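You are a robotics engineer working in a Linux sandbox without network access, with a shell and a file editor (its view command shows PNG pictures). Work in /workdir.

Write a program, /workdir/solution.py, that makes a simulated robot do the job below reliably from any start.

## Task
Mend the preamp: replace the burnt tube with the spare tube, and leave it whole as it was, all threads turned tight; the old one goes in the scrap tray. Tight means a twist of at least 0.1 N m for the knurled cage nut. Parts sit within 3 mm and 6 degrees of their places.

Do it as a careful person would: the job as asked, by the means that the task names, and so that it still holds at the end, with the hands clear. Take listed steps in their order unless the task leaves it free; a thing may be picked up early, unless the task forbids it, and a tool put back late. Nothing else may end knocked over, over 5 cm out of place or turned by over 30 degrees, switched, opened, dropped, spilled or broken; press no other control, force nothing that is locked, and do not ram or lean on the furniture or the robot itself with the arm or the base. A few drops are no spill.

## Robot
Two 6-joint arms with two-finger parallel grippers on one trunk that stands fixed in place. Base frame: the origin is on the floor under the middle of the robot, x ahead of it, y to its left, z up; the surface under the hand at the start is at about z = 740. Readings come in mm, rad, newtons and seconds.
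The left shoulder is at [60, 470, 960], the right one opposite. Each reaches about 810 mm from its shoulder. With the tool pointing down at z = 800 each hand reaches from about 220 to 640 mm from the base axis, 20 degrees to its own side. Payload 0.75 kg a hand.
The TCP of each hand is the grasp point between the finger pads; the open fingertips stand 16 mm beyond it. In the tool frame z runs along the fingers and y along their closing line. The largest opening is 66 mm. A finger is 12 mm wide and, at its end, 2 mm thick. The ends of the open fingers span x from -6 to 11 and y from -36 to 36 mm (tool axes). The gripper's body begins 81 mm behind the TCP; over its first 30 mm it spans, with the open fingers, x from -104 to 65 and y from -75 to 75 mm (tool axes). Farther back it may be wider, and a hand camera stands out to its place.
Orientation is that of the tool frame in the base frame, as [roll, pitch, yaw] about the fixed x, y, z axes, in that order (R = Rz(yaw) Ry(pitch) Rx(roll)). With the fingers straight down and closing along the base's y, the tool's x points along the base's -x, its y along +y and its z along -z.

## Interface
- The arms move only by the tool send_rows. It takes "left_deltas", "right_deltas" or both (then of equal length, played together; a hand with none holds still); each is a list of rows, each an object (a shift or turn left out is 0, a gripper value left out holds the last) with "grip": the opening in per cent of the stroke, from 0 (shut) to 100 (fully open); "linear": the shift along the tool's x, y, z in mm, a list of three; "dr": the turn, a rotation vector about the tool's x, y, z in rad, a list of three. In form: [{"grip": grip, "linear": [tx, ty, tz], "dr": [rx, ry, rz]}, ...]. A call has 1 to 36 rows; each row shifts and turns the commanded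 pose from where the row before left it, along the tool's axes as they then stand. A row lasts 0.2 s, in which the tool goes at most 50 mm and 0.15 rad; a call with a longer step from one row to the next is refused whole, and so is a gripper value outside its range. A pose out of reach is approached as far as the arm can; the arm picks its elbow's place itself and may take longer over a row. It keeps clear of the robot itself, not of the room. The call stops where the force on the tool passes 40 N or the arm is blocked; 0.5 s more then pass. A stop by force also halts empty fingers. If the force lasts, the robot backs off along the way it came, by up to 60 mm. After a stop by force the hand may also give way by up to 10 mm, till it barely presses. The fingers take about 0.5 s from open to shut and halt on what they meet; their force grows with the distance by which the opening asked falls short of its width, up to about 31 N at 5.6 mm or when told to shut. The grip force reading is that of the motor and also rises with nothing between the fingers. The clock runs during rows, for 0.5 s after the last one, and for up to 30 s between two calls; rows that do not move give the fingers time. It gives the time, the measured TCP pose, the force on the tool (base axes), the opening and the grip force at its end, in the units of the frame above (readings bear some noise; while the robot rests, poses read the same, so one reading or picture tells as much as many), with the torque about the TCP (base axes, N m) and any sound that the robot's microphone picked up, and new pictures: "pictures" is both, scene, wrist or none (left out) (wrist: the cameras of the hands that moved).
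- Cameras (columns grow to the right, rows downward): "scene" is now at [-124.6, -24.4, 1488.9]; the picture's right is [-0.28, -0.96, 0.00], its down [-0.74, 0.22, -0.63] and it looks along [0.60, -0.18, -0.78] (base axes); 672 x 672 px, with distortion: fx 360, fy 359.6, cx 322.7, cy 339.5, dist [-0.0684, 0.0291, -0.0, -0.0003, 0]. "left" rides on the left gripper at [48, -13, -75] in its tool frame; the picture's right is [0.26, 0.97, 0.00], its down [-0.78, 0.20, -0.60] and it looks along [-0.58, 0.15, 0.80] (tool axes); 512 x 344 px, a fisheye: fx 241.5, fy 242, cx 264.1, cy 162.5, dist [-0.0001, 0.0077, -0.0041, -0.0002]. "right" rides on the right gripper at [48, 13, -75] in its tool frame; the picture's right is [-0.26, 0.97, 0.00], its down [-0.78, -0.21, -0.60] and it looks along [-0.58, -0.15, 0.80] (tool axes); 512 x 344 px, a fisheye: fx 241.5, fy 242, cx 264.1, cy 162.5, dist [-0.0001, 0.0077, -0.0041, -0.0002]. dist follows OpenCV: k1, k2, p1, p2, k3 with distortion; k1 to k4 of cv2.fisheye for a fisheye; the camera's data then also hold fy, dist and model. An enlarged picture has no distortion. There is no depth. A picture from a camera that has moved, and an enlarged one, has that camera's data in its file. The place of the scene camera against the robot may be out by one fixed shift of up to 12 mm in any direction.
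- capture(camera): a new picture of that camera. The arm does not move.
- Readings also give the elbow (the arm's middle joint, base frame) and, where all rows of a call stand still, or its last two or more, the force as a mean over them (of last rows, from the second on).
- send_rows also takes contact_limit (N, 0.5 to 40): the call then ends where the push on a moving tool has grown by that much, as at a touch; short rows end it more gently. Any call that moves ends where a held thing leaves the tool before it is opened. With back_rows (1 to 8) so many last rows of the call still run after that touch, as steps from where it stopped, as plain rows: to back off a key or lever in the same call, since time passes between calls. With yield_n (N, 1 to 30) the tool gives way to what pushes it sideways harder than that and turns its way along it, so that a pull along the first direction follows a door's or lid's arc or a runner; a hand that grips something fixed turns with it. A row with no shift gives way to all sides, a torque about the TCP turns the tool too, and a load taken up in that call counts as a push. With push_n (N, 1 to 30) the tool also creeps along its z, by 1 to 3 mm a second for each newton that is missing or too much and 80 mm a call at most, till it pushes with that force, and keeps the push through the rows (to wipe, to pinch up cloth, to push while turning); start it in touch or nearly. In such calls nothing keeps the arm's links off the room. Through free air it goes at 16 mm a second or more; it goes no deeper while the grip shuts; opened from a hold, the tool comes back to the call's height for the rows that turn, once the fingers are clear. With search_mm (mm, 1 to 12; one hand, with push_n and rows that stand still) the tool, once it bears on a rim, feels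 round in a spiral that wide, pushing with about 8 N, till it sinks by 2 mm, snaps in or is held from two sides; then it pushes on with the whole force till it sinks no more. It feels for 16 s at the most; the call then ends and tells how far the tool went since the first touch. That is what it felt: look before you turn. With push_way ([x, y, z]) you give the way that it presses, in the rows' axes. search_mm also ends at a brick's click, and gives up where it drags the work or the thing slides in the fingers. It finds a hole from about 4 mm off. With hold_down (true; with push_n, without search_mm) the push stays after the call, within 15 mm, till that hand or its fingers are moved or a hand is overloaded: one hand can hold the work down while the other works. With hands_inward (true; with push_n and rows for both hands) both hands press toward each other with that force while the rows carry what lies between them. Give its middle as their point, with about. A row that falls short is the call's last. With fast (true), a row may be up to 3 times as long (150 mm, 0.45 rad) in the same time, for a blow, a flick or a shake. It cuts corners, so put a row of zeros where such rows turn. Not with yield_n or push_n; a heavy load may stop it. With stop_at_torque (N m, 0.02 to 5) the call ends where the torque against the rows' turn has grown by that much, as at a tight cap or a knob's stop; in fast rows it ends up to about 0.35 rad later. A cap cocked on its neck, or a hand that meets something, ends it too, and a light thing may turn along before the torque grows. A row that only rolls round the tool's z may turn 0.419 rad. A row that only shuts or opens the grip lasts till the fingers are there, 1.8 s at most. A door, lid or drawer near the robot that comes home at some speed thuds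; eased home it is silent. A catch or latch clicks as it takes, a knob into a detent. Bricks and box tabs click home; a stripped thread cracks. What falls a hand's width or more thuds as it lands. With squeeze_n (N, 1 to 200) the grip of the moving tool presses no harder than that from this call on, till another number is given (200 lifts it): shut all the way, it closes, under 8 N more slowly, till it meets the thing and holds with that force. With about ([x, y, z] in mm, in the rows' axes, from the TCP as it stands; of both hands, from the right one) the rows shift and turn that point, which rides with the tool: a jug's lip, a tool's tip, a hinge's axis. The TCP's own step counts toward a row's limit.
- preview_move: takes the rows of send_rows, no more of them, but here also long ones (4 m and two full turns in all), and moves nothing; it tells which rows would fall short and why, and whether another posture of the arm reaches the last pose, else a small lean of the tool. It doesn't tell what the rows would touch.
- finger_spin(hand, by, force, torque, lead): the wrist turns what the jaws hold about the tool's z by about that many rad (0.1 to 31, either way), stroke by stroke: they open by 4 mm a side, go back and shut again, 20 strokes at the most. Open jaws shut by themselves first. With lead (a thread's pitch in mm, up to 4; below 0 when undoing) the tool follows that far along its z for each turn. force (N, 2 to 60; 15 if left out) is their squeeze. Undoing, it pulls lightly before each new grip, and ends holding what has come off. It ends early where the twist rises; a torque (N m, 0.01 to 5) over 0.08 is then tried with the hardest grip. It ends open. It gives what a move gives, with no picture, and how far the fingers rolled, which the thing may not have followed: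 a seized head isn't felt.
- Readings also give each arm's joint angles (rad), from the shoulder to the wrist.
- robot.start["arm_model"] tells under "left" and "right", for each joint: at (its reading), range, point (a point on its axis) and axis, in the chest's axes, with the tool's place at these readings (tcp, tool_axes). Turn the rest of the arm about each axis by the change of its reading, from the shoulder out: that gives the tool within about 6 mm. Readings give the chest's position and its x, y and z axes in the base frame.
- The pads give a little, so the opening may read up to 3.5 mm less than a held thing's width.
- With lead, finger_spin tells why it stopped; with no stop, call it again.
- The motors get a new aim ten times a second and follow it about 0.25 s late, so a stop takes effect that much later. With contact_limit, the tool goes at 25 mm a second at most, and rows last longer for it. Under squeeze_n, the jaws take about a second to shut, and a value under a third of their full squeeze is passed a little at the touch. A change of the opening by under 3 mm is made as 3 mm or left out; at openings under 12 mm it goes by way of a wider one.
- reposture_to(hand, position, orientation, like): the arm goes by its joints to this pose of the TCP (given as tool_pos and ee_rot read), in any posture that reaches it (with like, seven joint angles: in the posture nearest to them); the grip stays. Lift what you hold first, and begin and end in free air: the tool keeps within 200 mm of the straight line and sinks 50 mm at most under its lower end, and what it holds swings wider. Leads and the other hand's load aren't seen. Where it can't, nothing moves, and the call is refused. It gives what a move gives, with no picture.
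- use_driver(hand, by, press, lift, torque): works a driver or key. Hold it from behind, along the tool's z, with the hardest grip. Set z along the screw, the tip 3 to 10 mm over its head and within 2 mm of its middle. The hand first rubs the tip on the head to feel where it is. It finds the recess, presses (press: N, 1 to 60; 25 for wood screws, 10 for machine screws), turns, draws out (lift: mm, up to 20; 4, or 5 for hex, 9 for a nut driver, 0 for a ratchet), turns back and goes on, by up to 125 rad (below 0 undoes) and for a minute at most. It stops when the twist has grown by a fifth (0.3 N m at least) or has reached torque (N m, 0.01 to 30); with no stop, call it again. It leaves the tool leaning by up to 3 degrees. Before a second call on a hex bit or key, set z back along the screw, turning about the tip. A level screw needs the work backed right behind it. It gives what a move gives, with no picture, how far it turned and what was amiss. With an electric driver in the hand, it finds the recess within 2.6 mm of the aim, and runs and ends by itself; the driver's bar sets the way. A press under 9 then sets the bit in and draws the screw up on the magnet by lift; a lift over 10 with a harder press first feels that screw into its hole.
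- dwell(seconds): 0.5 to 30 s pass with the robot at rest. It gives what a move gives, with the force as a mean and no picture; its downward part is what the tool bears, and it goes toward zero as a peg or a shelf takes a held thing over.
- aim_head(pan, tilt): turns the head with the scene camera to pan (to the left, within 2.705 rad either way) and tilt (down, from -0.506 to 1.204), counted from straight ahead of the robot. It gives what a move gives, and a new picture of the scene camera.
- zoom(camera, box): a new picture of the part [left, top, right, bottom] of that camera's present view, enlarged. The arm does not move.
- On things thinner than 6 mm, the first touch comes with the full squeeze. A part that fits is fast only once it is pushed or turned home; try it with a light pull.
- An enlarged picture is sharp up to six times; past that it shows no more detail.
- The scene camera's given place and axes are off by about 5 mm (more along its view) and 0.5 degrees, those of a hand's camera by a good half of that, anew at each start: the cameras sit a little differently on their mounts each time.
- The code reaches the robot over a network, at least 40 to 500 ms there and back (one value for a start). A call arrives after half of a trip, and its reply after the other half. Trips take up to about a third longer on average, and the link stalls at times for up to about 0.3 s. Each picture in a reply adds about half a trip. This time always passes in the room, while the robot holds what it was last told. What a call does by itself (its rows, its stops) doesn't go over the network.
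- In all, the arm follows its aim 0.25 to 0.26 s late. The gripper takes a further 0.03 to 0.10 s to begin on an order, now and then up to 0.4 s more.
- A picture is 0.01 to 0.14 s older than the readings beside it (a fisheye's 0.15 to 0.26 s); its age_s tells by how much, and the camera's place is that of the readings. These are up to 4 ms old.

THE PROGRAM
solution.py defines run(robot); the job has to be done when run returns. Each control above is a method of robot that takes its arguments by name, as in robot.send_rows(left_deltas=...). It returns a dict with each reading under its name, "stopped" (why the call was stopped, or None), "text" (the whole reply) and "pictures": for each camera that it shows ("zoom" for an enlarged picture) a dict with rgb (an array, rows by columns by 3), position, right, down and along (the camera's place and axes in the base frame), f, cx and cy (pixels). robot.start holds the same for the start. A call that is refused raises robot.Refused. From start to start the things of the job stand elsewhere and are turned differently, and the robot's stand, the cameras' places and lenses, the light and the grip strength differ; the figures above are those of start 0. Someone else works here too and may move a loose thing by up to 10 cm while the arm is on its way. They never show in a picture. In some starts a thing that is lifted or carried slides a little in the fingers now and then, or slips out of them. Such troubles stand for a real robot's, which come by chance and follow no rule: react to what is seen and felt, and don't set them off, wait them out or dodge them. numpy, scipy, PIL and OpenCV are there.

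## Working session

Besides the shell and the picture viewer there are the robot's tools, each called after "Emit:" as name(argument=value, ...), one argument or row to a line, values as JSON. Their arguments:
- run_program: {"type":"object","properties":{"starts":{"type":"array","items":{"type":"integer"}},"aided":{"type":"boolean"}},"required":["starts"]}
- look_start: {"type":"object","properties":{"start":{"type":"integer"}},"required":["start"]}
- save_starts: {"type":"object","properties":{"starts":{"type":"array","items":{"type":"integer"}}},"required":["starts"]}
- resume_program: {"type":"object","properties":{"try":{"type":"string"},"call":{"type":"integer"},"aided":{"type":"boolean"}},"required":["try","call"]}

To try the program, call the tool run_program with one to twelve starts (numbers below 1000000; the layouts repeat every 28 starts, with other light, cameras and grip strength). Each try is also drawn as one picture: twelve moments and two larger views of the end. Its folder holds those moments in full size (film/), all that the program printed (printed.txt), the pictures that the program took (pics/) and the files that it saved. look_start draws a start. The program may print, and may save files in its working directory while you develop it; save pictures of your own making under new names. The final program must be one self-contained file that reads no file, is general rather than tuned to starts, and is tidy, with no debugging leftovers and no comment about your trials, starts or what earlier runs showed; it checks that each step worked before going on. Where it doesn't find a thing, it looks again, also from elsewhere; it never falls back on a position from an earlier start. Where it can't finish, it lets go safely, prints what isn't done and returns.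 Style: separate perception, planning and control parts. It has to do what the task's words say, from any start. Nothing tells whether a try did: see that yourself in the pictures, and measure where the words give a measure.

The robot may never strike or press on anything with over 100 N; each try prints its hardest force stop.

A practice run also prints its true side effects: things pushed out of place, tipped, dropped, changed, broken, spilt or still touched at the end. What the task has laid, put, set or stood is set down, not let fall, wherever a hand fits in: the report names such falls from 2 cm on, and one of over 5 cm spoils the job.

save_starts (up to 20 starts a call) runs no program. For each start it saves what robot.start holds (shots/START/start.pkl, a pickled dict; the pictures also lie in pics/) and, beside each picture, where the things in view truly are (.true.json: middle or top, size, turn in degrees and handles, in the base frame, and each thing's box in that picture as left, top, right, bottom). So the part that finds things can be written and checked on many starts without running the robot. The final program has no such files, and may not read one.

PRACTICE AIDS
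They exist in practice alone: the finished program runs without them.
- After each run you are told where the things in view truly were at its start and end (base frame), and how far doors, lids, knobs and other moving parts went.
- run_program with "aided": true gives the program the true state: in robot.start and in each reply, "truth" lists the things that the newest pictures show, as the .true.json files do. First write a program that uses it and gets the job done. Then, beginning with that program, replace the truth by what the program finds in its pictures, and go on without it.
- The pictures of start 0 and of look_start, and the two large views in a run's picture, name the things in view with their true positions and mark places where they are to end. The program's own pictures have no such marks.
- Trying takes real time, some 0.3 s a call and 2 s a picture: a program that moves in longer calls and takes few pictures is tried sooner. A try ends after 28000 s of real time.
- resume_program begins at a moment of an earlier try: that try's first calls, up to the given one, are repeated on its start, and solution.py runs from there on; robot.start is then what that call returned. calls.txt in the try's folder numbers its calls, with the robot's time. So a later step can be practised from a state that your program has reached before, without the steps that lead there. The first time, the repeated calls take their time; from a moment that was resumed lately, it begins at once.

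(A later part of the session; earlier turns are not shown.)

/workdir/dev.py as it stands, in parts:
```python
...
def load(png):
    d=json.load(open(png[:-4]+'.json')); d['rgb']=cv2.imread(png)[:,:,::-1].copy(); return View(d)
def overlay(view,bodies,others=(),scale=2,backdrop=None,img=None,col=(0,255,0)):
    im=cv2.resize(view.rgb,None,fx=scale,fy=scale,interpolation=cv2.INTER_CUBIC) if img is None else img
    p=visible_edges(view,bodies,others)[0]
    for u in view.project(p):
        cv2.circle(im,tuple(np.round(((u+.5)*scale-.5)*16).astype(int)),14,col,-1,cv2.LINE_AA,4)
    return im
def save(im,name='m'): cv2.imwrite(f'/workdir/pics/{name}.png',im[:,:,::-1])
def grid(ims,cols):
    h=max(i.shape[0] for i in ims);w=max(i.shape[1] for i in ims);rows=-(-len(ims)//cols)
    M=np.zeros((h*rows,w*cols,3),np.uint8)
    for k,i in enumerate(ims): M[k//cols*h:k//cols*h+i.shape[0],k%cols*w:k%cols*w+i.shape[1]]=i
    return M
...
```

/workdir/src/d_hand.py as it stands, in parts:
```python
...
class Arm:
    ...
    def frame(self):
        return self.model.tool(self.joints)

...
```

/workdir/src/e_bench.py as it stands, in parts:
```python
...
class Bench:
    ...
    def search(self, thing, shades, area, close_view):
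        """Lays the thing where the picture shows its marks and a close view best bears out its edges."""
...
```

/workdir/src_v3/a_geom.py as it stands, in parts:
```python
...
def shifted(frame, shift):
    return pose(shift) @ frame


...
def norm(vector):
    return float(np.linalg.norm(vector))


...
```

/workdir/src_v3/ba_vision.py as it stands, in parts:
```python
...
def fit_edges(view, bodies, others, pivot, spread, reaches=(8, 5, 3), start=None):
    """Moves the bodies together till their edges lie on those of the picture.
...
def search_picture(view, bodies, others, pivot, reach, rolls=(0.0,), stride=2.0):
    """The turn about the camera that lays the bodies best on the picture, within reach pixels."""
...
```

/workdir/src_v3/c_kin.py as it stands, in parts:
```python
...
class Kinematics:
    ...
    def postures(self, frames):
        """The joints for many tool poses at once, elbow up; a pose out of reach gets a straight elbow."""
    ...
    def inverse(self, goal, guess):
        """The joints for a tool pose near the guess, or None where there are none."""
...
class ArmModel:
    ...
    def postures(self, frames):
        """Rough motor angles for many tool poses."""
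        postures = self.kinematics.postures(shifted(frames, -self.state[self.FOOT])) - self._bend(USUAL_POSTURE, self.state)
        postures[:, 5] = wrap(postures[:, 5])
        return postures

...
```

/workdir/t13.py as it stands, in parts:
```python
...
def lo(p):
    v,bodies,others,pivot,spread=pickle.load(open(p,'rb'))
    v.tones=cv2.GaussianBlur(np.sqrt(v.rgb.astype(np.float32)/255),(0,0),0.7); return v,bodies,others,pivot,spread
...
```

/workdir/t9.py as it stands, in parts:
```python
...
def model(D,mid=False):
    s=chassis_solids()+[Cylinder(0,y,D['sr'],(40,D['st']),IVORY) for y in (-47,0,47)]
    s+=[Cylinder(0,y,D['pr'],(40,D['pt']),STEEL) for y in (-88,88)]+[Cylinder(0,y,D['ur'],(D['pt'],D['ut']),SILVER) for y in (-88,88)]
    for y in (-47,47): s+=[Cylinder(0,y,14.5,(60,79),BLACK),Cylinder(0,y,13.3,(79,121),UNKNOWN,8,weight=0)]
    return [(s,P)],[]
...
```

```bash
cd /workdir && cat l.sh f.py t24.py dev.py t13.py && W=200 ./l.sh 038_start67 118 142; python f.py 038_start67 2 600 126 129
```

```text
#!/bin/bash
# l.sh RUN from to [pattern to drop]
f=$(ls runs/$1*/log.txt 2>/dev/null || ls runs/$1*/printed.txt)
awk -v a=$2 -v b=$3 '{ if (match($0,/#[0-9]+/)) n=substr($0,RSTART+1,RLENGTH-1)+0; if (n>=a && n<=b) print }' $f | grep -vE "CHECKPOINT|${4:-zzzz}" | sed 's/; the commanded pose is now the measured one//; s/ (the readings are from after the stop)//; s/  */ /g' | cut -c1-${W:-200}
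import sys,glob,os
from PIL import Image
# python f.py RUN cols size n n n
run=glob.glob(f'/workdir/runs/{sys.argv[1]}*')[0]; cols=int(sys.argv[2]); S=int(sys.argv[3])
ims=[Image.open(f'{run}/fit{int(n):03}.jpg') for n in sys.argv[4:] if os.path.exists(f'{run}/fit{int(n):03}.jpg')]
ims=[i.resize((S,int(i.height*S/i.width)),Image.LANCZOS) for i in ims]; H=max(i.height for i in ims)
M=Image.new('RGB',(S*cols,H*(-(-len(ims)//cols))))
for k,i in enumerate(ims): M.paste(i,(k%cols*S,k//cols*H))
M.save('/workdir/pics/m.png')
from dev import *
def sample(s,tag):
    w,part,views,truth,off=pickle.load(open(f'/workdir/runs/038_start{s}/drop_{tag}.pkl','rb'))
    for _,v,_ in views: v.tones=cv2.GaussianBlur(np.sqrt(v.rgb.astype(np.float32)/255),(0,0),0.7)
    P=w.bench.preamp.frame
    ts=[dict(t,at=np.array(t['centre'])+off) for t in truth]
    if isinstance(part,Nut):
        ts=[t for t in ts if (carry(inv(P),t['at'])[1]>0)==(tag=='nut1')]
    return w,part,views,ts[0]
def crop(v,p,mm=40,S=200):
    u=v.project(p); h=mm*v.focal[0]/norm(p-v.eye)
    M=np.array([[2*h/S,0,u[0]-h],[0,2*h/S,u[1]-h]])
    return cv2.warpAffine(v.rgb,M,(S,S),flags=cv2.WARP_INVERSE_MAP|cv2.INTER_CUBIC)
if __name__=='__main__':
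    ims=[]
    for a in sys.argv[2:]:
        s,tag=a.split(':'); w,part,views,t=sample(s,tag)
        row=[label(crop(v,t['at'],float(sys.argv[1])),f'{a} {k} {t["tilt"]}') for k,v,_ in views[1:]]
        ims+=row+[row[0]*0]*(5-len(row))
    save(grid(ims,5))
import copy, glob, json, pickle, os, sys
for f in sorted(glob.glob('/workdir/src/*.py')):
    exec(compile(open(f).read(), f, 'exec'))
np.set_printoptions(precision=2,suppress=True,linewidth=170)
def load(png):
    d=json.load(open(png[:-4]+'.json')); d['rgb']=cv2.imread(png)[:,:,::-1].copy(); return View(d)
def overlay(view,bodies,others=(),scale=2,backdrop=None,img=None,col=(0,255,0)):
    im=cv2.resize(view.rgb,None,fx=scale,fy=scale,interpolation=cv2.INTER_CUBIC) if img is None else img
    p=visible_edges(view,bodies,others)[0]
    for u in view.project(p):
        cv2.circle(im,tuple(np.round(((u+.5)*scale-.5)*16).astype(int)),14,col,-1,cv2.LINE_AA,4)
    return im
def save(im,name='m'): cv2.imwrite(f'/workdir/pics/{name}.png',im[:,:,::-1])
def grid(ims,cols):
    h=max(i.shape[0] for i in ims);w=max(i.shape[1] for i in ims);rows=-(-len(ims)//cols)
    M=np.zeros((h*rows,w*cols,3),np.uint8)
    for k,i in enumerate(ims): M[k//cols*h:k//cols*h+i.shape[0],k%cols*w:k%cols*w+i.shape[1]]=i
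    return M
def label(im,t):
    cv2.putText(im,t,(4,14),cv2.FONT_HERSHEY_SIMPLEX,.5,(0,0,0),3,cv2.LINE_AA);cv2.putText(im,t,(4,14),cv2.FONT_HERSHEY_SIMPLEX,.5,(255,255,0),1,cv2.LINE_AA); return im
from dev import *
def lo(p):
    v,bodies,others,pivot,spread=pickle.load(open(p,'rb'))
    v.tones=cv2.GaussianBlur(np.sqrt(v.rgb.astype(np.float32)/255),(0,0),0.7); return v,bodies,others,pivot,spread
if __name__=='__main__':
  for p in sys.argv[1:]:
    v,bodies,others,pivot,doubt=lo(p)
    blur=v.focal[0]*np.sqrt(np.trace(doubt[:3,:3]))/norm(pivot-v.eye)
    print(p,'blur',blur,np.sqrt(np.diag(doubt))*[1,1,1,57,57,57])
    for name,start,re in (('none',None,(8,5,3)),('none10',None,(10,8,5,3)),('none14',None,(14,10,8,5,3)),('search',search_edges(v,bodies,others,pivot,max(8,3*blur)),(10,8,5,3)),('search',search_edges(v,bodies,others,pivot,max(14,3*blur)),(6,4,3))):
        f=fit_edges(v,bodies,others,pivot,doubt,re,start=start); print('  ',name,f.count,round(f.support,2),f.twist[:3],np.degrees(f.twist[3:]), 'chi',round(float(np.sqrt(f.twist@np.linalg.solve(doubt,f.twist))),1))
 #119 t216 go right [ 290. -52. 1006.] miss [-1.9 0.8 2. ] [-0. 0.3 0.2] q [1.04 0.42 1.17 0. 1.56 0.26]
 #122 t223 go right [ 250. -550. 1080.] miss [-0.3 -1.2 -0.8] [ 0.2 0.4 -0.5] q [-0.4 -0.47 1.96 0. 1.66 -0.41]
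DROP nut0 [([0.0, 87.0, 141.0], -90.0, 0), ([21.0, -64.0, 141.0], -75.0, 180)]
 #124 t231 go left [350. 105. 947.] miss [1.9 0.6 2.8] [ 0.1 -0.2 -0.1] q [ 0.89 0.49 1.26 -0. 1.44 -2.8 ]
 fit#126 register n=440 s=0.77 [-0.5 5.2 -0.8] [-0. -0.3 0.2]
 #127 t234 glide True miss [ 1.6 -0.4 0.6] [-0. -0.3 -0.3] F [ 2.9 -2.8 4.9]
 fit#129 register n=338 s=0.64 [-1.6 6.3 -0.8] [-0.1 -0.2 -0. ]
 #130 t238 glide True miss [ -1.3 0.9 -11.5] [ 0.7 0.1 -0.3] F [ 3.6 -3.7 23.1]
 #133 t242 settle [ -1.2 1.2 -11.4] [ 0.4 0.9 -0.2]
 #138 send_rows: stopped in row 2 (left hand): the force on the tool passed its limit at 40 N []
 #140 t250 settle [ -1.4 1.4 -11.4] [ 0.6 0.5 -0.2]
Traceback (most recent call last):
 File "/workdir/devrun.py", line 111, in go
 if body: body(robot,w)
 ~~~~^^^^^^^^^
 File "/workdir/collect.py", line 41, in body
 w.unscrew(nut); drop(w,nut.bearer,nut,rng.uniform(36,50),rng); collect(robot,w,nut,f'nut{k}')
 ~~~~~~~~~^^^^^
 File "/workdir/src/f_job.py", line 320, in unscrew
 self.regrip(hand, nut, -WRIST_END)
 ~~~~~~~~~~~^^^^^^^^^^^^^^^^^^^^^^^
 File "/workdir/src/f_job.py", line 310, in regrip
 self.clasp(hand, nut)
 ~~~~~~~~~~^^^^^^^^^^^
 File "/workdir/devrun.py", line 54, in h
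 r=g(*a,**k); t=show(r,*a,**k)
 File "/workdir/src/f_job.py", line 121, in clasp
 self.check_grip(hand, thing)
 ~~~~~~~~~~~~~~~^^^^^^^^^^^^^
 File "/workdir/src/f_job.py", line 126, in check_grip
 raise Setback(f"the {thing.name} is not between the fingers")
dev.Setback: the left nut is not between the fingers
```

View /workdir/pics/m.png

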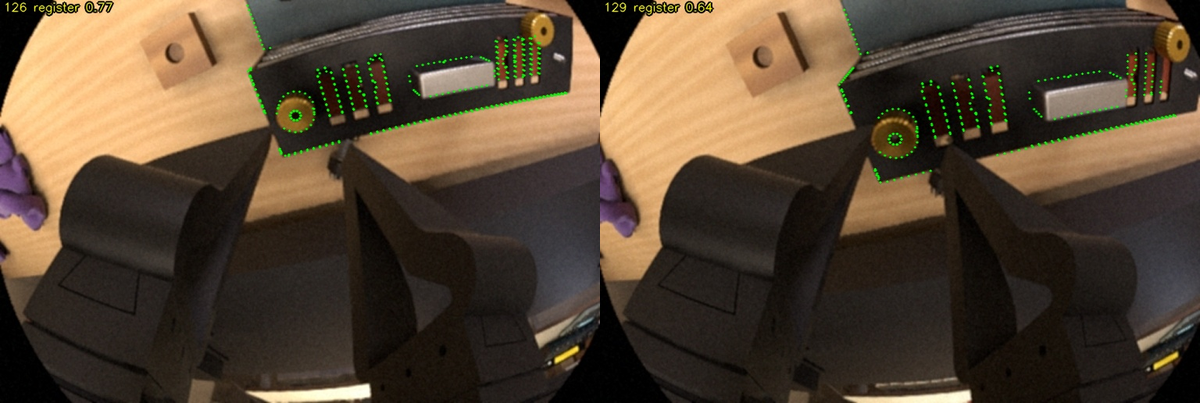

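```bash
cd /workdir && ls runs/038_start67 | head -60 | tr '\n' ' '; cat runs/038_start67/printed.txt | tail -20 | cut -c1-250; W=170 ./l.sh 038_start67 0 50 | head -70
```

```text
calls.txt ck_002.pkl drop_nut0.pkl film film.png fit008.jpg fit008.pkl fit011.jpg fit011.pkl fit012.jpg fit012.pkl fit013.jpg fit013.pkl fit014.jpg fit014.pkl fit015.jpg fit015.pkl fit022.jpg fit022.pkl fit025.jpg fit025.pkl fit028.jpg fit028.pkl fit036.jpg fit036.pkl fit039.jpg fit039.pkl fit042.jpg fit042.pkl fit046.jpg fit046.pkl fit049.jpg fit049.pkl fit055.jpg fit055.pkl fit067.jpg fit067.pkl fit073.jpg fit073.pkl fit080.jpg fit080.pkl fit086.jpg fit086.pkl fit091.jpg fit091.pkl fit098.jpg fit098.pkl fit126.jpg fit126.pkl fit129.jpg fit129.pkl log.txt pics printed.txt solution.py timing.txt CRASH le "/workdir/src/f_job.py", line 320, in unscrew
    self.regrip(hand, nut, -WRIST_END)
    ~~~~~~~~~~~^^^^^^^^^^^^^^^^^^^^^^^
  File "/workdir/src/f_job.py", line 310, in regrip
    self.clasp(hand, nut)
    ~~~~~~~~~~^^^^^^^^^^^
  File "/workdir/devrun.py", line 54, in h
    r=g(*a,**k); t=show(r,*a,**k)
  File "/workdir/src/f_job.py", line 121, in clasp
    self.check_grip(hand, thing)
    ~~~~~~~~~~~~~~~^^^^^^^^^^^^^
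  File "/workdir/src/f_job.py", line 126, in check_grip
    raise Setback(f"the {thing.name} is not between the fingers")
dev.Setback: the left nut is not between the fingers


LEFT 10
===== orient
 #3 t5 go left [ 250. 550. 1080.] miss [-0.6 0.9 -2.8] [-0. 0.6 0.3] q [-0.4 -0.51 1.97 0. 1.67 -0.4 ]
 #4 t9 go right [ 250. -550. 1080.] miss [ 0.9 -2.8 -2.2] [-0.1 0.3 -0.4] q [-0.39 -0.51 1.97 0. 1.67 -0.4 ]
 fit#8 find_preamp n=962 s=0.73 [ 3.7 -3.9 -6.9] [0.2 0.5 0.4]
 #8 t12 find_preamp True [350.99 16.09 740. ] yaw 0.38 offset [-6.01 6.09 0. ] fix [-7.1 3. 1.9] [-0.2 -0.5 0. ]
 #9 t12 find_leaflet 
 fit#11 lay_by_picture n=120 s=0.87 [ 5.7 -1.2 -2.6] [ 0.2 0.8 -1.9]
 #11 t12 search scrap tray True 
 fit#12 lay_by_picture n=127 s=0.92 [ 2.5 3.3 -0.2] [ 0.1 -0.1 7.7]
 #12 t12 search tube stand True 
 fit#13 lay_by_picture n=68 s=0.26 [11.2 -9.4 0.4] [ 0.2 0.1 15.5]
 fit#13 lay_by_picture n=70 s=0.23 [-15.1 8.7 -0.3] [-0. -0. 10.2]
 fit#14 lay_by_picture n=59 s=0.27 [-10.8 15.8 0.5] [-0.1 -0. 9.5]
 fit#14 lay_by_picture n=56 s=0.25 [14.8 6.3 0.9] [ 0. 0. 13.9]
 fit#15 lay_by_picture n=77 s=0.40 [ 3.5 -6. 0.1] [0. 0. 0.1]
 fit#15 lay_by_picture n=69 s=0.63 [ 3.3 -5.2 -0.5] [0.6 1.1 7.4]
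 #15 t12 search spare tube True [spare tube: est-true [ 0. -1.2 -0.4] tilt 92.5/93 yaw -28.6/55.0 true [252.0, 81.0, 754.0]]
 #16 t22 go left [371. 440. 870.] miss [ 1.1 -0.2 2. ] [-0.1 -0.1 -0.2] q [0.08 0.32 1.86 0.03 1.39 0.06]
 fit#22 find_mount n=113 s=0.99 [-2.8 -0.7 3.7] [ 0.1 0. -0. ]
 fit#22 find_mount n=124 s=0.98 [-0. 0.1 -0.1] [ 0. -0. 0.]
 #23 t32 go left [ 311. 76. 1010.] miss [-0.7 -3. 4.1] [-0.3 -0.5 0.1] q [1. 0.37 1.22 0.01 1.54 0.99]
 fit#25 register n=581 s=0.74 [ 7.1 9.4 -14.9] [2.8 1.5 0.1]
 #26 t37 go left [311. 76. 980.] miss [-1.4 2.2 -0.9] [ 0.2 -0.2 -0.4] q [ 0.98 0.41 1.28 -0. 1.49 -0.06]
 fit#28 register n=424 s=0.76 [ 4.7 -9. 2.5] [ 0.2 -0. -0.2]
 #29 t44 go left [ 250. 550. 1080.] miss [ 0.4 0.4 -3.8] [-0. 0.4 0.5] q [-0.31 -0.47 1.95 -0.01 1.7 -0.31]
 #30 t49 go right [ 297. -240. 870.] miss [2.5 1.7 0.6] [ 0. -0.2 0.5] q [ 1.02 0.16 2.1 -0.49 1.04 -1.03]
 fit#36 find_mount n=103 s=0.97 [-1.8 0.3 -0.6] [ 0.1 0. -0.1]
 fit#36 find_mount n=121 s=0.98 [ 0. 0.1 -0.1] [ 0. -0. 0.]
 #37 t60 go right [ 311. -44. 1010.] miss [-1.1 0.3 3.1] [ 0.2 -0.3 -0.2] q [1.03 0.48 1.02 0. 1.62 1.03]
 fit#39 register n=675 s=0.70 [ 2.8 -13.8 -13.3] [-1.8 1.8 0.3]
 #40 t65 go right [311. -44. 980.] miss [-1.2 -0.4 0.2] [-0.2 -0.3 -0.1] q [ 1.01 0.49 1.13 0.02 1.54 -0.05]
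 fit#42 register n=373 s=0.74 [1.7 1.8 0.2] [ 0. -0.1 -0.1]
 #44 t75 go right [351. -73. 947.] miss [0.4 0.4 1.6] [-0.1 0.4 0. ] q [0.91 0.5 1.24 0.01 1.41 2.8 ]
 fit#46 register n=340 s=0.84 [0.9 2.5 0.5] [ 0.2 -0.2 0. ]
 #47 t78 glide True miss [ 0.4 -0.8 -2.1] [-0.1 0.1 0.2] F [2.3 4. 5.8]
 fit#49 register n=321 s=0.82 [0.2 1.1 0. ] [ 0.1 -0.1 -0.1]
 #50 t82 glide True miss [-0.1 0.7 -0.9] [0. 0.1 0.1] F [4. 4.5 6.1]
 #50 t82 settle [-0.1 0.7 -0.9] [0. 0.1 0.1]
 #50 t82 settle [-0.2 0.7 -0.9] [0. 0.1 0.2]
```

```bash
cd /workdir && cat > t25.py <<'E'
from t13 import *
ims=[]
for n in (126,129):
    v,bodies,others,pivot,doubt=lo(f'runs/038_start67/fit{n}.pkl')
    print(n,np.sqrt(np.diag(doubt))*[1,1,1,57,57,57])
    f=fit_edges(v,bodies,others,pivot,doubt,(12,8,5,3)); print(f.support,f.twist)
    g=fit_edges(v,bodies,others,pivot,np.array([10,10,10,.05,.05,.05]),(12,8,5,3),start=f.motion); print(g.support,g.twist)
    ims.append(overlay(v,[(s,g.motion@fr) for s,fr in bodies],others,2)[:420,300:1024])
    im=overlay(v,bodies,others,2); 
    fs=others[-1]
    ims.append(im[:420,300:1024])
save(grid(ims,2))
E
python t25.py
```

```text
126 [4.73 4.52 1.63 0.57 0.62 0.4 ]
0.770908154095285 [-0.51  5.16 -0.79 -0.   -0.01  0.  ]
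0.8061504023683328 [ 0.2   5.05 -0.78 -0.   -0.03  0.01]
129 [0.74 1.21 0.74 0.32 0.52 0.34]
0.644903543344045 [-1.56  6.26 -0.81 -0.   -0.   -0.  ]
0.7305096324338842 [-0.2   6.33  0.26 -0.01 -0.03  0.  ]
```

View /workdir/pics/m.png

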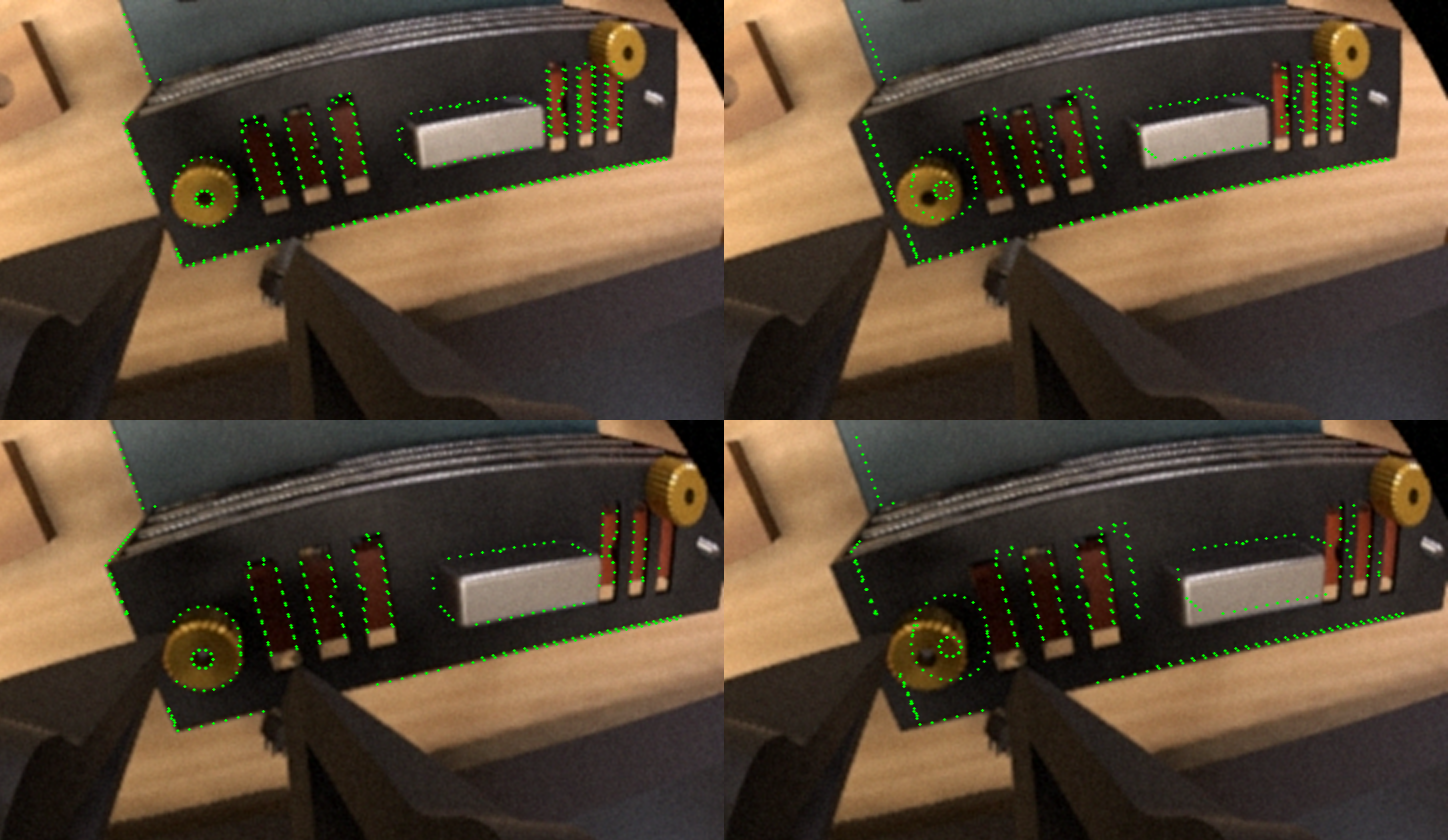

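```bash
cd /workdir && ls runs/038_start67/pics | tail -12; ls runs/038_start67/film; sed -n 120,142p runs/038_start67/calls.txt | cut -c1-200; W=170 ./l.sh 038_start67 98 123 | head -30
```

```text
132_left.json
132_left.png
137_left.json
137_left.png
143_right.json
143_right.png
147_right.json
147_right.png
153_left.json
153_left.png
156_left.json
156_left.png
00_0s.png
01_12s.png
02_22s.png
03_44s.png
04_60s.png
05_80s.png
06_99s.png
07_125s.png
08_152s.png
09_188s.png
10_224s.png
11_252s.png
120 217.4 s dwell
121 217.7 s capture
122 222.6 s send_rows
123 223.8 s send_rows
124 230.7 s send_rows
125 232.1 s dwell
126 232.4 s capture
127 234.2 s send_rows
128 235.5 s dwell
129 235.8 s capture
130 238.2 s send_rows
131 239.4 s send_rows
132 240.6 s send_rows
133 241.9 s send_rows
134 243.1 s send_rows
135 244.3 s send_rows
136 245.5 s send_rows
137 246.8 s send_rows
138 247.9 s send_rows
139 249.1 s send_rows
140 250.4 s send_rows
141 251.8 s send_rows
 fit#98 fitted n=54 s=0.72 [-0.3 0.1 -0.9] [ 0.9 -2. -0.1]
 #98 t176 measure_hold True open 18.3 [right nut: est-true [-0.9 -0.4 -1.1] tilt 3.2/2 yaw -146.8/-5.0 true [360.0, -74.0, 925.0]]
 #99 t178 glide True miss [0.4 0.3 1. ] [ 0.1 -0.1 -0. ] F [-0.6 -2. -8.5]
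 #101 t186 go right [ 250. -550. 1080.] miss [ 1.1 -1.7 -1.8] [ 0.2 0.2 -0.1] q [-0.4 -0.47 1.96 0. 1.67 -0.41]
 #106 t194 go left [ 313. 82. 1001.] miss [ 0.6 -1.5 1.9] [ 0.3 -0.5 0. ] q [ 0.97 0.45 1.14 0. 1.59 -0.6 ]
 #110 t200 go left [ 401. 154. 1001.] miss [-0.9 1.9 0.6] [-0.4 0. 0. ] q [ 0.75 0.48 1.08 -0.02 1.62 -0.04]
 #114 t208 go left [ 250. 550. 1080.] miss [-3.3 1.9 -2.1] [0.2 0.7 0.2] q [-0.3 -0.46 1.95 -0. 1.69 -0.3 ]
 #115 t212 go right [ 400. -122. 1006.] miss [-2.7 0.4 -0.5] [-0.1 -0.2 0.4] q [ 0.77 0.48 1.07 0.01 1.61 -0.01]
 #119 t216 go right [ 290. -52. 1006.] miss [-1.9 0.8 2. ] [-0. 0.3 0.2] q [1.04 0.42 1.17 0. 1.56 0.26]
 #122 t223 go right [ 250. -550. 1080.] miss [-0.3 -1.2 -0.8] [ 0.2 0.4 -0.5] q [-0.4 -0.47 1.96 0. 1.66 -0.41]
DROP nut0 [([0.0, 87.0, 141.0], -90.0, 0), ([21.0, -64.0, 141.0], -75.0, 180)]
```

View /workdir/runs/038_start67/film.png

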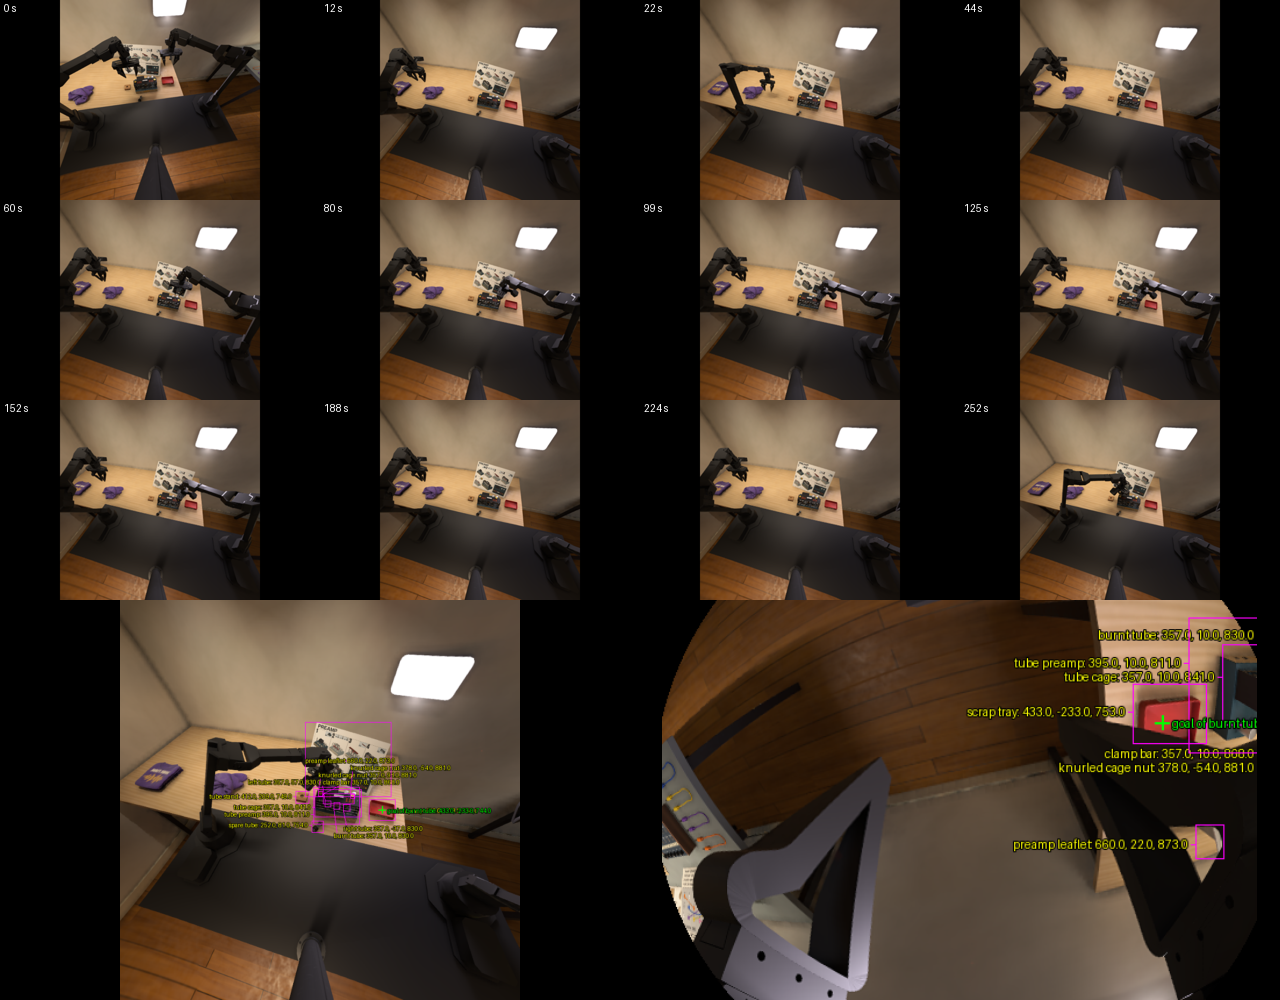

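```bash
cd /workdir && cat > t25.py <<'E'
from t13 import *
w,part,views,truth,off=pickle.load(open('runs/038_start67/drop_nut0.pkl','rb'))
print(w.bench.preamp.doubt, w.bench.preamp.frame[:3,3])
h=w.hands[0]; np.set_printoptions(precision=4)
print(h.model.state); print(np.sqrt(np.diag(h.model.covariance))); print(w.hands[1].model.state)
np.set_printoptions(precision=2)
for n in (25,28,39,42,46,49,126,129):
    v,bodies,others,pivot,doubt=lo(f'runs/038_start67/fit{n:03}.pkl')
    print(n,np.sqrt(np.diag(doubt))*[1,1,1,57,57,57],bodies[0][1][:3,3],v.eye)
E
python t25.py; python f.py 038_start67 2 700 25 28
```

```text
0.2 [350.74  16.69 740.  ]
[  0.0054  -0.0137  -0.0007   0.0077  -0.0452   0.0041   0.0015   0.0018   0.0072 -15.3501  16.3094   0.7172   0.919   -0.4069  -0.0227   0.0027   0.005   -0.0001
  -0.       0.      -0.       0.      -0.       0.    ]
[0.0091 0.0107 0.0158 0.0067 0.0105 0.0115 0.0009 0.0019 0.01   3.0258 8.1327 1.8924 0.4544 0.4888 0.4988 0.0043 0.0041 0.005  0.8    0.8    0.9    0.004  0.004  0.003 ]
[ 0.0037 -0.0089 -0.0127 -0.0048 -0.0085  0.0055  0.0017  0.0015  0.0096 -8.6959  5.2477  0.5389 -0.0685  0.246  -0.0976  0.0004 -0.005   0.0001 -0.     -0.      0.
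  0.      0.      0.    ]
25 [24.92 19.24 12.52  2.48  2.38  2.53] [350.99  16.09 740.  ] [ 259.61   65.12 1085.66]
28 [2.12 1.77 1.35 0.55 0.56 0.45] [350.99  16.09 740.  ] [ 275.35  112.42 1059.11]
39 [24.84 27.34 12.91  2.5   2.38  2.53] [350.99  15.93 740.  ] [ 263.13  -31.76 1082.16]
42 [2.14 2.46 1.37 0.61 0.56 0.46] [350.99  15.93 740.  ] [ 277.84  -81.26 1053.35]
46 [2.32 3.75 1.47 0.55 0.59 0.4 ] [351.    15.94 740.  ] [ 377.77  -30.17 1019.21]
49 [0.73 1.57 0.93 0.36 0.4  0.35] [351.    15.95 740.  ] [378.31 -29.15 994.29]
126 [4.73 4.52 1.63 0.57 0.62 0.4 ] [350.74  16.69 740.  ] [ 399.21   87.58 1023.07]
129 [0.74 1.21 0.74 0.32 0.52 0.34] [350.72  16.71 740.  ] [399.55  89.82 995.76]
```

View /workdir/pics/m.png

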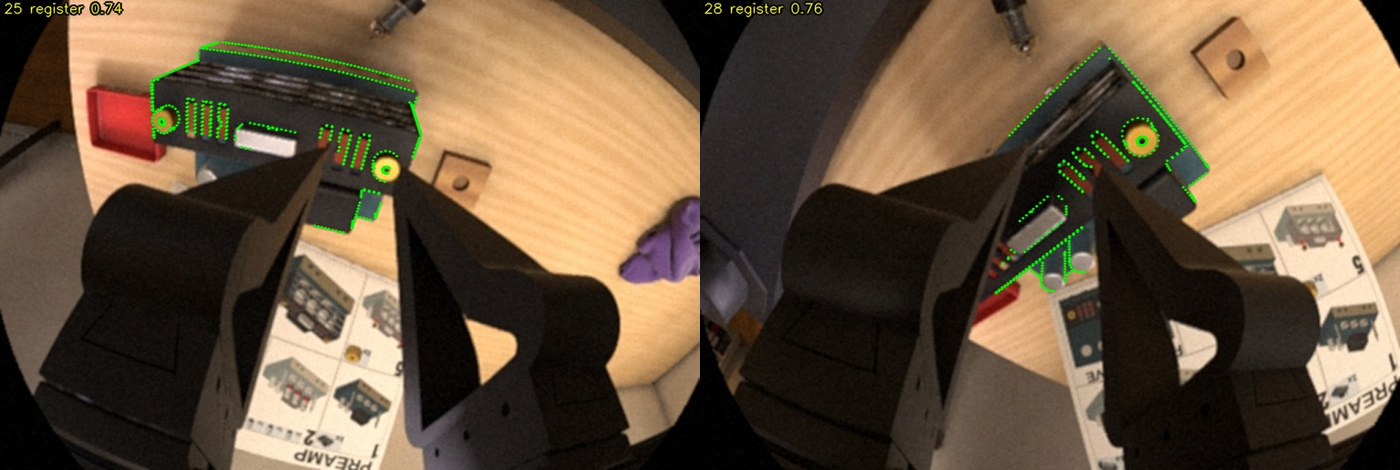

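```bash
cd /workdir && cat > t26.py <<'E'
import re,glob,numpy as np
for f in sorted(glob.glob('runs/03[4-8]_*/log.txt')):
    side=None; d={'left':[],'right':[]}; cnt={'left':0,'right':0}
    for l in open(f):
        m=re.search(r' go (left|right) \[\s*(\S+)\s+(\S+)',l)
        if m and abs(abs(float(m[3]))-550)>1: side=m[1]
        m=re.search(r'fit#(\d+) register n=(\d+) s=(\S+) \[(.*?)\]',l)
        if m and side and int(m[2])>150:
            cnt[side]+=1
            if cnt[side]>1: d[side].append((int(m[1]),np.linalg.norm(np.array(m[4].split(),float)[:2])))
    s=f[5:-8]
    for k in d:
        if d[k]:
            v=np.array([x for _,x in d[k]]); s+=f' | {k[0]} n{len(v)} 2nd {v[0]:.1f} med {np.median(v):.1f} p90 {np.percentile(v,90):.1f} '+' '.join(f'#{n}:{x:.0f}' for n,x in d[k] if x>4.5)[:50]
    print(s)
E
python t26.py
```

```text
035_start0 | l n31 2nd 0.6 med 0.4 p90 1.4  | r n23 2nd 0.1 med 0.3 p90 1.0 
035_start11 | l n39 2nd 0.6 med 0.3 p90 1.5  | r n21 2nd 0.7 med 0.2 p90 1.1 
035_start2 | l n33 2nd 1.2 med 0.4 p90 1.2  | r n23 2nd 1.4 med 0.5 p90 6.1 #575:6 #591:6 #607:7 #674:5 #689:8
035_start35 | l n30 2nd 0.6 med 0.3 p90 1.0  | r n23 2nd 1.3 med 0.3 p90 0.7 
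035_start37 | l n52 2nd 1.1 med 0.6 p90 1.8  | r n1 2nd 5.4 med 5.4 p90 5.4 #43:5
035_start38 | l n32 2nd 2.9 med 0.4 p90 1.7  | r n21 2nd 4.4 med 0.7 p90 2.6 
035_start39 | l n32 2nd 0.5 med 0.3 p90 0.6  | r n21 2nd 0.8 med 0.3 p90 0.8 
035_start40 | l n54 2nd 1.2 med 0.4 p90 0.8  | r n1 2nd 0.8 med 0.8 p90 0.8 
035_start41 | l n45 2nd 1.0 med 0.3 p90 0.9  | r n1 2nd 2.0 med 2.0 p90 2.0 
035_start8 | l n45 2nd 7.0 med 0.6 p90 1.6 #26:7 #45:5 | r n3 2nd 4.4 med 3.6 p90 4.3 
036_start8 | l n2 2nd 0.4 med 0.3 p90 0.4 
037_start2 | r n9 2nd 0.2 med 0.2 p90 0.8 
038_start56 | l n13 2nd 0.6 med 0.4 p90 1.9  | r n9 2nd 0.5 med 0.2 p90 0.7 
038_start57 | l n13 2nd 8.0 med 2.1 p90 7.0 #29:8 #139:11 | r n9 2nd 2.6 med 1.4 p90 2.6 
038_start58 | l n15 2nd 0.9 med 0.6 p90 0.9  | r n11 2nd 1.0 med 0.3 p90 1.0 
038_start59 | l n17 2nd 0.4 med 0.2 p90 0.8  | r n11 2nd 0.9 med 0.4 p90 0.9 
038_start60 | l n15 2nd 0.6 med 0.3 p90 0.5  | r n11 2nd 1.3 med 0.3 p90 1.0 
038_start61 | l n1 2nd 1.8 med 1.8 p90 1.8  | r n9 2nd 0.3 med 0.3 p90 1.2 
038_start62 | l n17 2nd 0.9 med 0.4 p90 0.9  | r n11 2nd 1.5 med 0.4 p90 1.5 
038_start63 | l n11 2nd 0.3 med 0.3 p90 0.6  | r n9 2nd 1.3 med 0.3 p90 0.8 
038_start64 | l n19 2nd 1.3 med 0.2 p90 0.9  | r n3 2nd 0.4 med 0.8 p90 1.5 
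038_start65 | l n14 2nd 1.4 med 0.4 p90 1.3  | r n1 2nd 2.1 med 2.1 p90 2.1 
038_start66 | l n17 2nd 1.2 med 0.2 p90 1.4  | r n11 2nd 0.9 med 0.1 p90 1.4 
038_start67 | l n3 2nd 10.2 med 6.5 p90 9.4 #28:10 #126:5 #129:6 | r n9 2nd 2.5 med 0.5 p90 2.5 
```

```bash
cd /workdir && cat > t27.py <<'E'
from t13 import *
import re
def gather(run,side):
    w=pickle.load(open(sorted(glob.glob(f'runs/{run}/ck_*.pkl')+glob.glob(f'runs/{run}/drop*.pkl'))[-1],'rb')); w=w[1] if isinstance(w[0],int) else w[0]
    h=w.hands[side=='right']
    w0=pickle.load(open(sorted(glob.glob(f'runs/{run}/ck_*.pkl'))[0],'rb'))[1]; m0=w0.hands[side=='right'].mount
    pics=[(p,cv2.imread(p)[:,:,::-1]) for p in sorted(glob.glob(f'runs/{run}/pics/*_{side}.png'))]
    out=[]
    for l in open(f'runs/{run}/log.txt'):
        m=re.search(r'fit#(\d+) register n=(\d+) s=(\S+)',l)
        if not m or int(m[2])<150: continue
        n=int(m[1]); v,bodies,others,pivot,doubt=lo(f'runs/{run}/fit{n:03}.pkl')
        if len(bodies)<2 or (out and out[-1][0]==n): continue
        hit=[p for p,im in pics if im.shape==v.rgb.shape and np.array_equal(im,v.rgb)]
        if not hit: continue
        told=load(hit[0]).frame@inv(m0)
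        q=h.kinematics.inverse(told,h.kinematics.postures(told[None])[0])
        f=fit_edges(v,bodies,others,pivot,doubt,(12,8,5,3),start=search_picture(v,bodies,others,pivot,20))
        g=fit_edges(v,bodies,others,pivot,np.array([10,10,10,.03,.03,.03]),(8,5,3,3),start=f.motion)
        out.append((n,q,inv(g.motion@bodies[0][1])@v.frame@inv(h.mount),g,bodies[0][1]))
    return h,out
if __name__=='__main__':
    run,side=sys.argv[1:3]; h,out=gather(run,side); pickle.dump((h.kinematics,out),open(f'/tmp/g_{run}_{side}.pkl','wb'))
    P=out[0][4]
    for n,q,rel,g,_ in out:
        t=shifted(P@rel,-h.model.state[6+3:12]); qt=h.kinematics.inverse(t,q)
        print(n,q,f's{g.support:.2f}',(1000*(qt-q)).round())
E
for a in "035_start8 left" "038_start57 left" "038_start67 left"; do echo $a; python t27.py $a; done
```

```text
035_start8 left
23 [0.7  0.34 1.24 0.01 1.54 0.71] s0.73 [  3. -13.  14.   9.  -2.  36.]
26 [ 0.69  0.37  1.34 -0.01  1.44 -0.39] s0.78 [  5. -10.  14.  11. -10.  41.]
45 [ 0.85  0.83  0.67 -0.01  1.47 -2.81] s0.75 [  4. -36.  59.  10. -29.  39.]
48 [ 0.84  0.88  0.67  0.    1.44 -2.81] s0.79 [  4. -33.  55.   9. -26.  34.]
120 [ 0.61  0.47  1.28 -0.01  1.4  -2.81] s0.81 [  7. -20.  26.   5. -12.  59.]
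123 [ 0.6   0.49  1.35 -0.01  1.31 -2.81] s0.82 [  2. -12.  15.  16.  -2.  55.]
130 [ 0.6   0.51  1.4  -0.    1.22 -2.8 ] s0.74 [  1. -11.  14.  19.  -1.  56.]
135 [ 0.6   0.51  1.4   0.    1.22 -2.8 ] s0.75 [  1. -12.  16.  19.  -3.  57.]
143 [ 0.6   0.5   1.41 -0.01  1.22 -2.8 ] s0.77 [  2. -14.  20.  17.  -6.  60.]
148 [ 0.6   0.5   1.41 -0.    1.22 -2.8 ] s0.78 [  2. -14.  20.  17.  -7.  61.]
159 [ 0.6   0.51  1.39 -0.01  1.23 -2.81] s0.76 [  2. -14.  20.  17.  -7.  62.]
165 [ 0.6   0.51  1.39 -0.01  1.24 -2.81] s0.77 [  3. -15.  21.  15.  -8.  64.]
192 [0.63 0.51 1.25 0.3  1.19 2.05] s0.79 [ -4. -17.  24.  18. -19.  47.]
195 [0.63 0.53 1.32 0.3  1.11 2.03] s0.76 [  2. -12.  16.   7. -14.  54.]
214 [0.69 0.58 1.14 0.13 1.31 2.17] s0.79 [  0. -10.  13.   9.  -8.  55.]
217 [0.69 0.6  1.2  0.13 1.23 2.16] s0.78 [ 0. -8. 10.  9. -5. 55.]
283 [ 1.06  0.62  1.87 -1.8   0.97 -0.71] s0.67 [  8.  15. -25.  44.  31.  19.]
483 [0.64 0.47 1.13 0.28 1.34 2.11] s0.83 [-10. -11.  16.  24.  -8.  39.]
545 [ 0.6   0.48  1.33 -0.02  1.34  2.79] s0.83 [ -0. -20.  29.  16. -13.  53.]
549 [ 0.6   0.51  1.35 -0.01  1.28  2.79] s0.76 [ -2. -14.  19.  19.  -2.  49.]
562 [ 0.61  0.51  1.39 -0.01  1.25  2.79] s0.83 [  0. -13.  18.  16.  -1.  50.]
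569 [ 0.6   0.51  1.39 -0.01  1.24  2.79] s0.82 [ -1. -10.  13.  17.   5.  48.]
575 [ 0.61  0.51  1.4  -0.02  1.24  2.79] s0.81 [ 0. -9. 11. 16.  6. 48.]
583 [ 0.61  0.51  1.41 -0.02  1.22  2.79] s0.80 [-0. -8.  9. 17.  9. 47.]
589 [ 0.6   0.5   1.41 -0.01  1.22  2.79] s0.81 [-0. -8. 10. 17.  7. 48.]
597 [ 0.6   0.5   1.42 -0.01  1.2   2.79] s0.80 [-0. -8. 10. 17.  7. 47.]
615 [ 0.6   0.5   1.41 -0.02  1.22 -0.29] s0.84 [ 3. -7.  7. 14. -4. 59.]
645 [ 0.85  0.84  0.71 -0.01  1.43  2.8 ] s0.78 [ -3. -15.  21.  12.  -9.  48.]
649 [ 0.85  0.89  0.68 -0.01  1.44  2.79] s0.81 [ -3. -12.  14.  12.  -5.  47.]
666 [ 0.85  0.9   0.7  -0.01  1.41  2.79] s0.83 [-5. -5. -1. 15.  8. 38.]
678 [ 0.85  0.89  0.73 -0.01  1.39  2.8 ] s0.82 [-4. -6.  2. 14.  7. 38.]
683 [ 0.85  0.88  0.74 -0.    1.39  2.8 ] s0.80 [ -6.   4. -18.  15.  17.  45.]
688 [ 0.85  0.88  0.75 -0.    1.38  2.8 ] s0.82 [ -6.   7. -24.  14.  21.  47.]
696 [ 0.85  0.87  0.75 -0.02  1.37  2.79] s0.81 [ -6.   9. -27.  14.  23.  47.]
702 [ 0.85  0.87  0.76 -0.01  1.36  2.79] s0.81 [ -6.   7. -24.  13.  22.  48.]
730 [ 0.85  0.88  0.73 -0.01  1.39 -1.49] s0.78 [-4. -5.  2. 15. -6. 56.]
038_start57 left
26 [0.85 0.35 1.24 0.01 1.54 0.85] s0.72 [-22. -29.  50.  17. -50.  31.]
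29 [ 0.84  0.38  1.31 -0.02  1.48 -0.26] s0.76 [-22. -37.  66.  18. -66.  35.]
139 [ 0.75  0.43  1.35 -0.    1.41 -2.79] s0.81 [-28. -21.  39.  16. -46.  28.]
142 [ 0.75  0.48  1.37 -0.02  1.33 -2.8 ] s0.77 [-31. -14.  30.  22. -39.  25.]
148 [ 0.75  0.49  1.43 -0.02  1.23 -2.79] s0.76 [-33.  -7.  20.  27. -29.  25.]
155 [ 0.75  0.49  1.43 -0.01  1.24 -2.79] s0.74 [-34.  -7.  19.  28. -28.  26.]
162 [ 0.74  0.49  1.44 -0.    1.23 -2.79] s0.76 [-33.  -9.  24.  27. -33.  29.]
167 [ 0.74  0.49  1.44  0.    1.23 -2.79] s0.74 [-32. -10.  25.  26. -34.  30.]
173 [ 0.75  0.48  1.45 -0.02  1.22 -2.79] s0.74 [-32.  -8.  22.  28. -31.  32.]
178 [ 0.75  0.48  1.45 -0.01  1.23 -2.79] s0.75 [-32. -10.  25.  27. -34.  33.]
216 [0.77 0.49 1.3  0.27 1.15 2.18] s0.71 [-27. -19.  40.  24. -48.  29.]
219 [0.77 0.52 1.34 0.29 1.08 2.16] s0.75 [-25. -14.  30.  17. -42.  33.]
259 [0.77 0.49 1.27 0.27 1.19 2.2 ] s0.46 [-27. -47.  86.  24. -89.  30.]
038_start67 left
25 [1.   0.37 1.21 0.01 1.55 1.  ] s0.73 [ 12.  36. -58.   4.  -8.  11.]
28 [ 0.98  0.41  1.27 -0.    1.49 -0.06] s0.79 [  7.  20. -32.  10. -29.   6.]
126 [ 0.89  0.49  1.26  0.    1.43 -2.8 ] s0.80 [  1.  38. -64.  15.   2.  -0.]
129 [ 0.9   0.51  1.33 -0.    1.35 -2.79] s0.73 [ -1.  41. -72.  18.  12.  -3.]
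```

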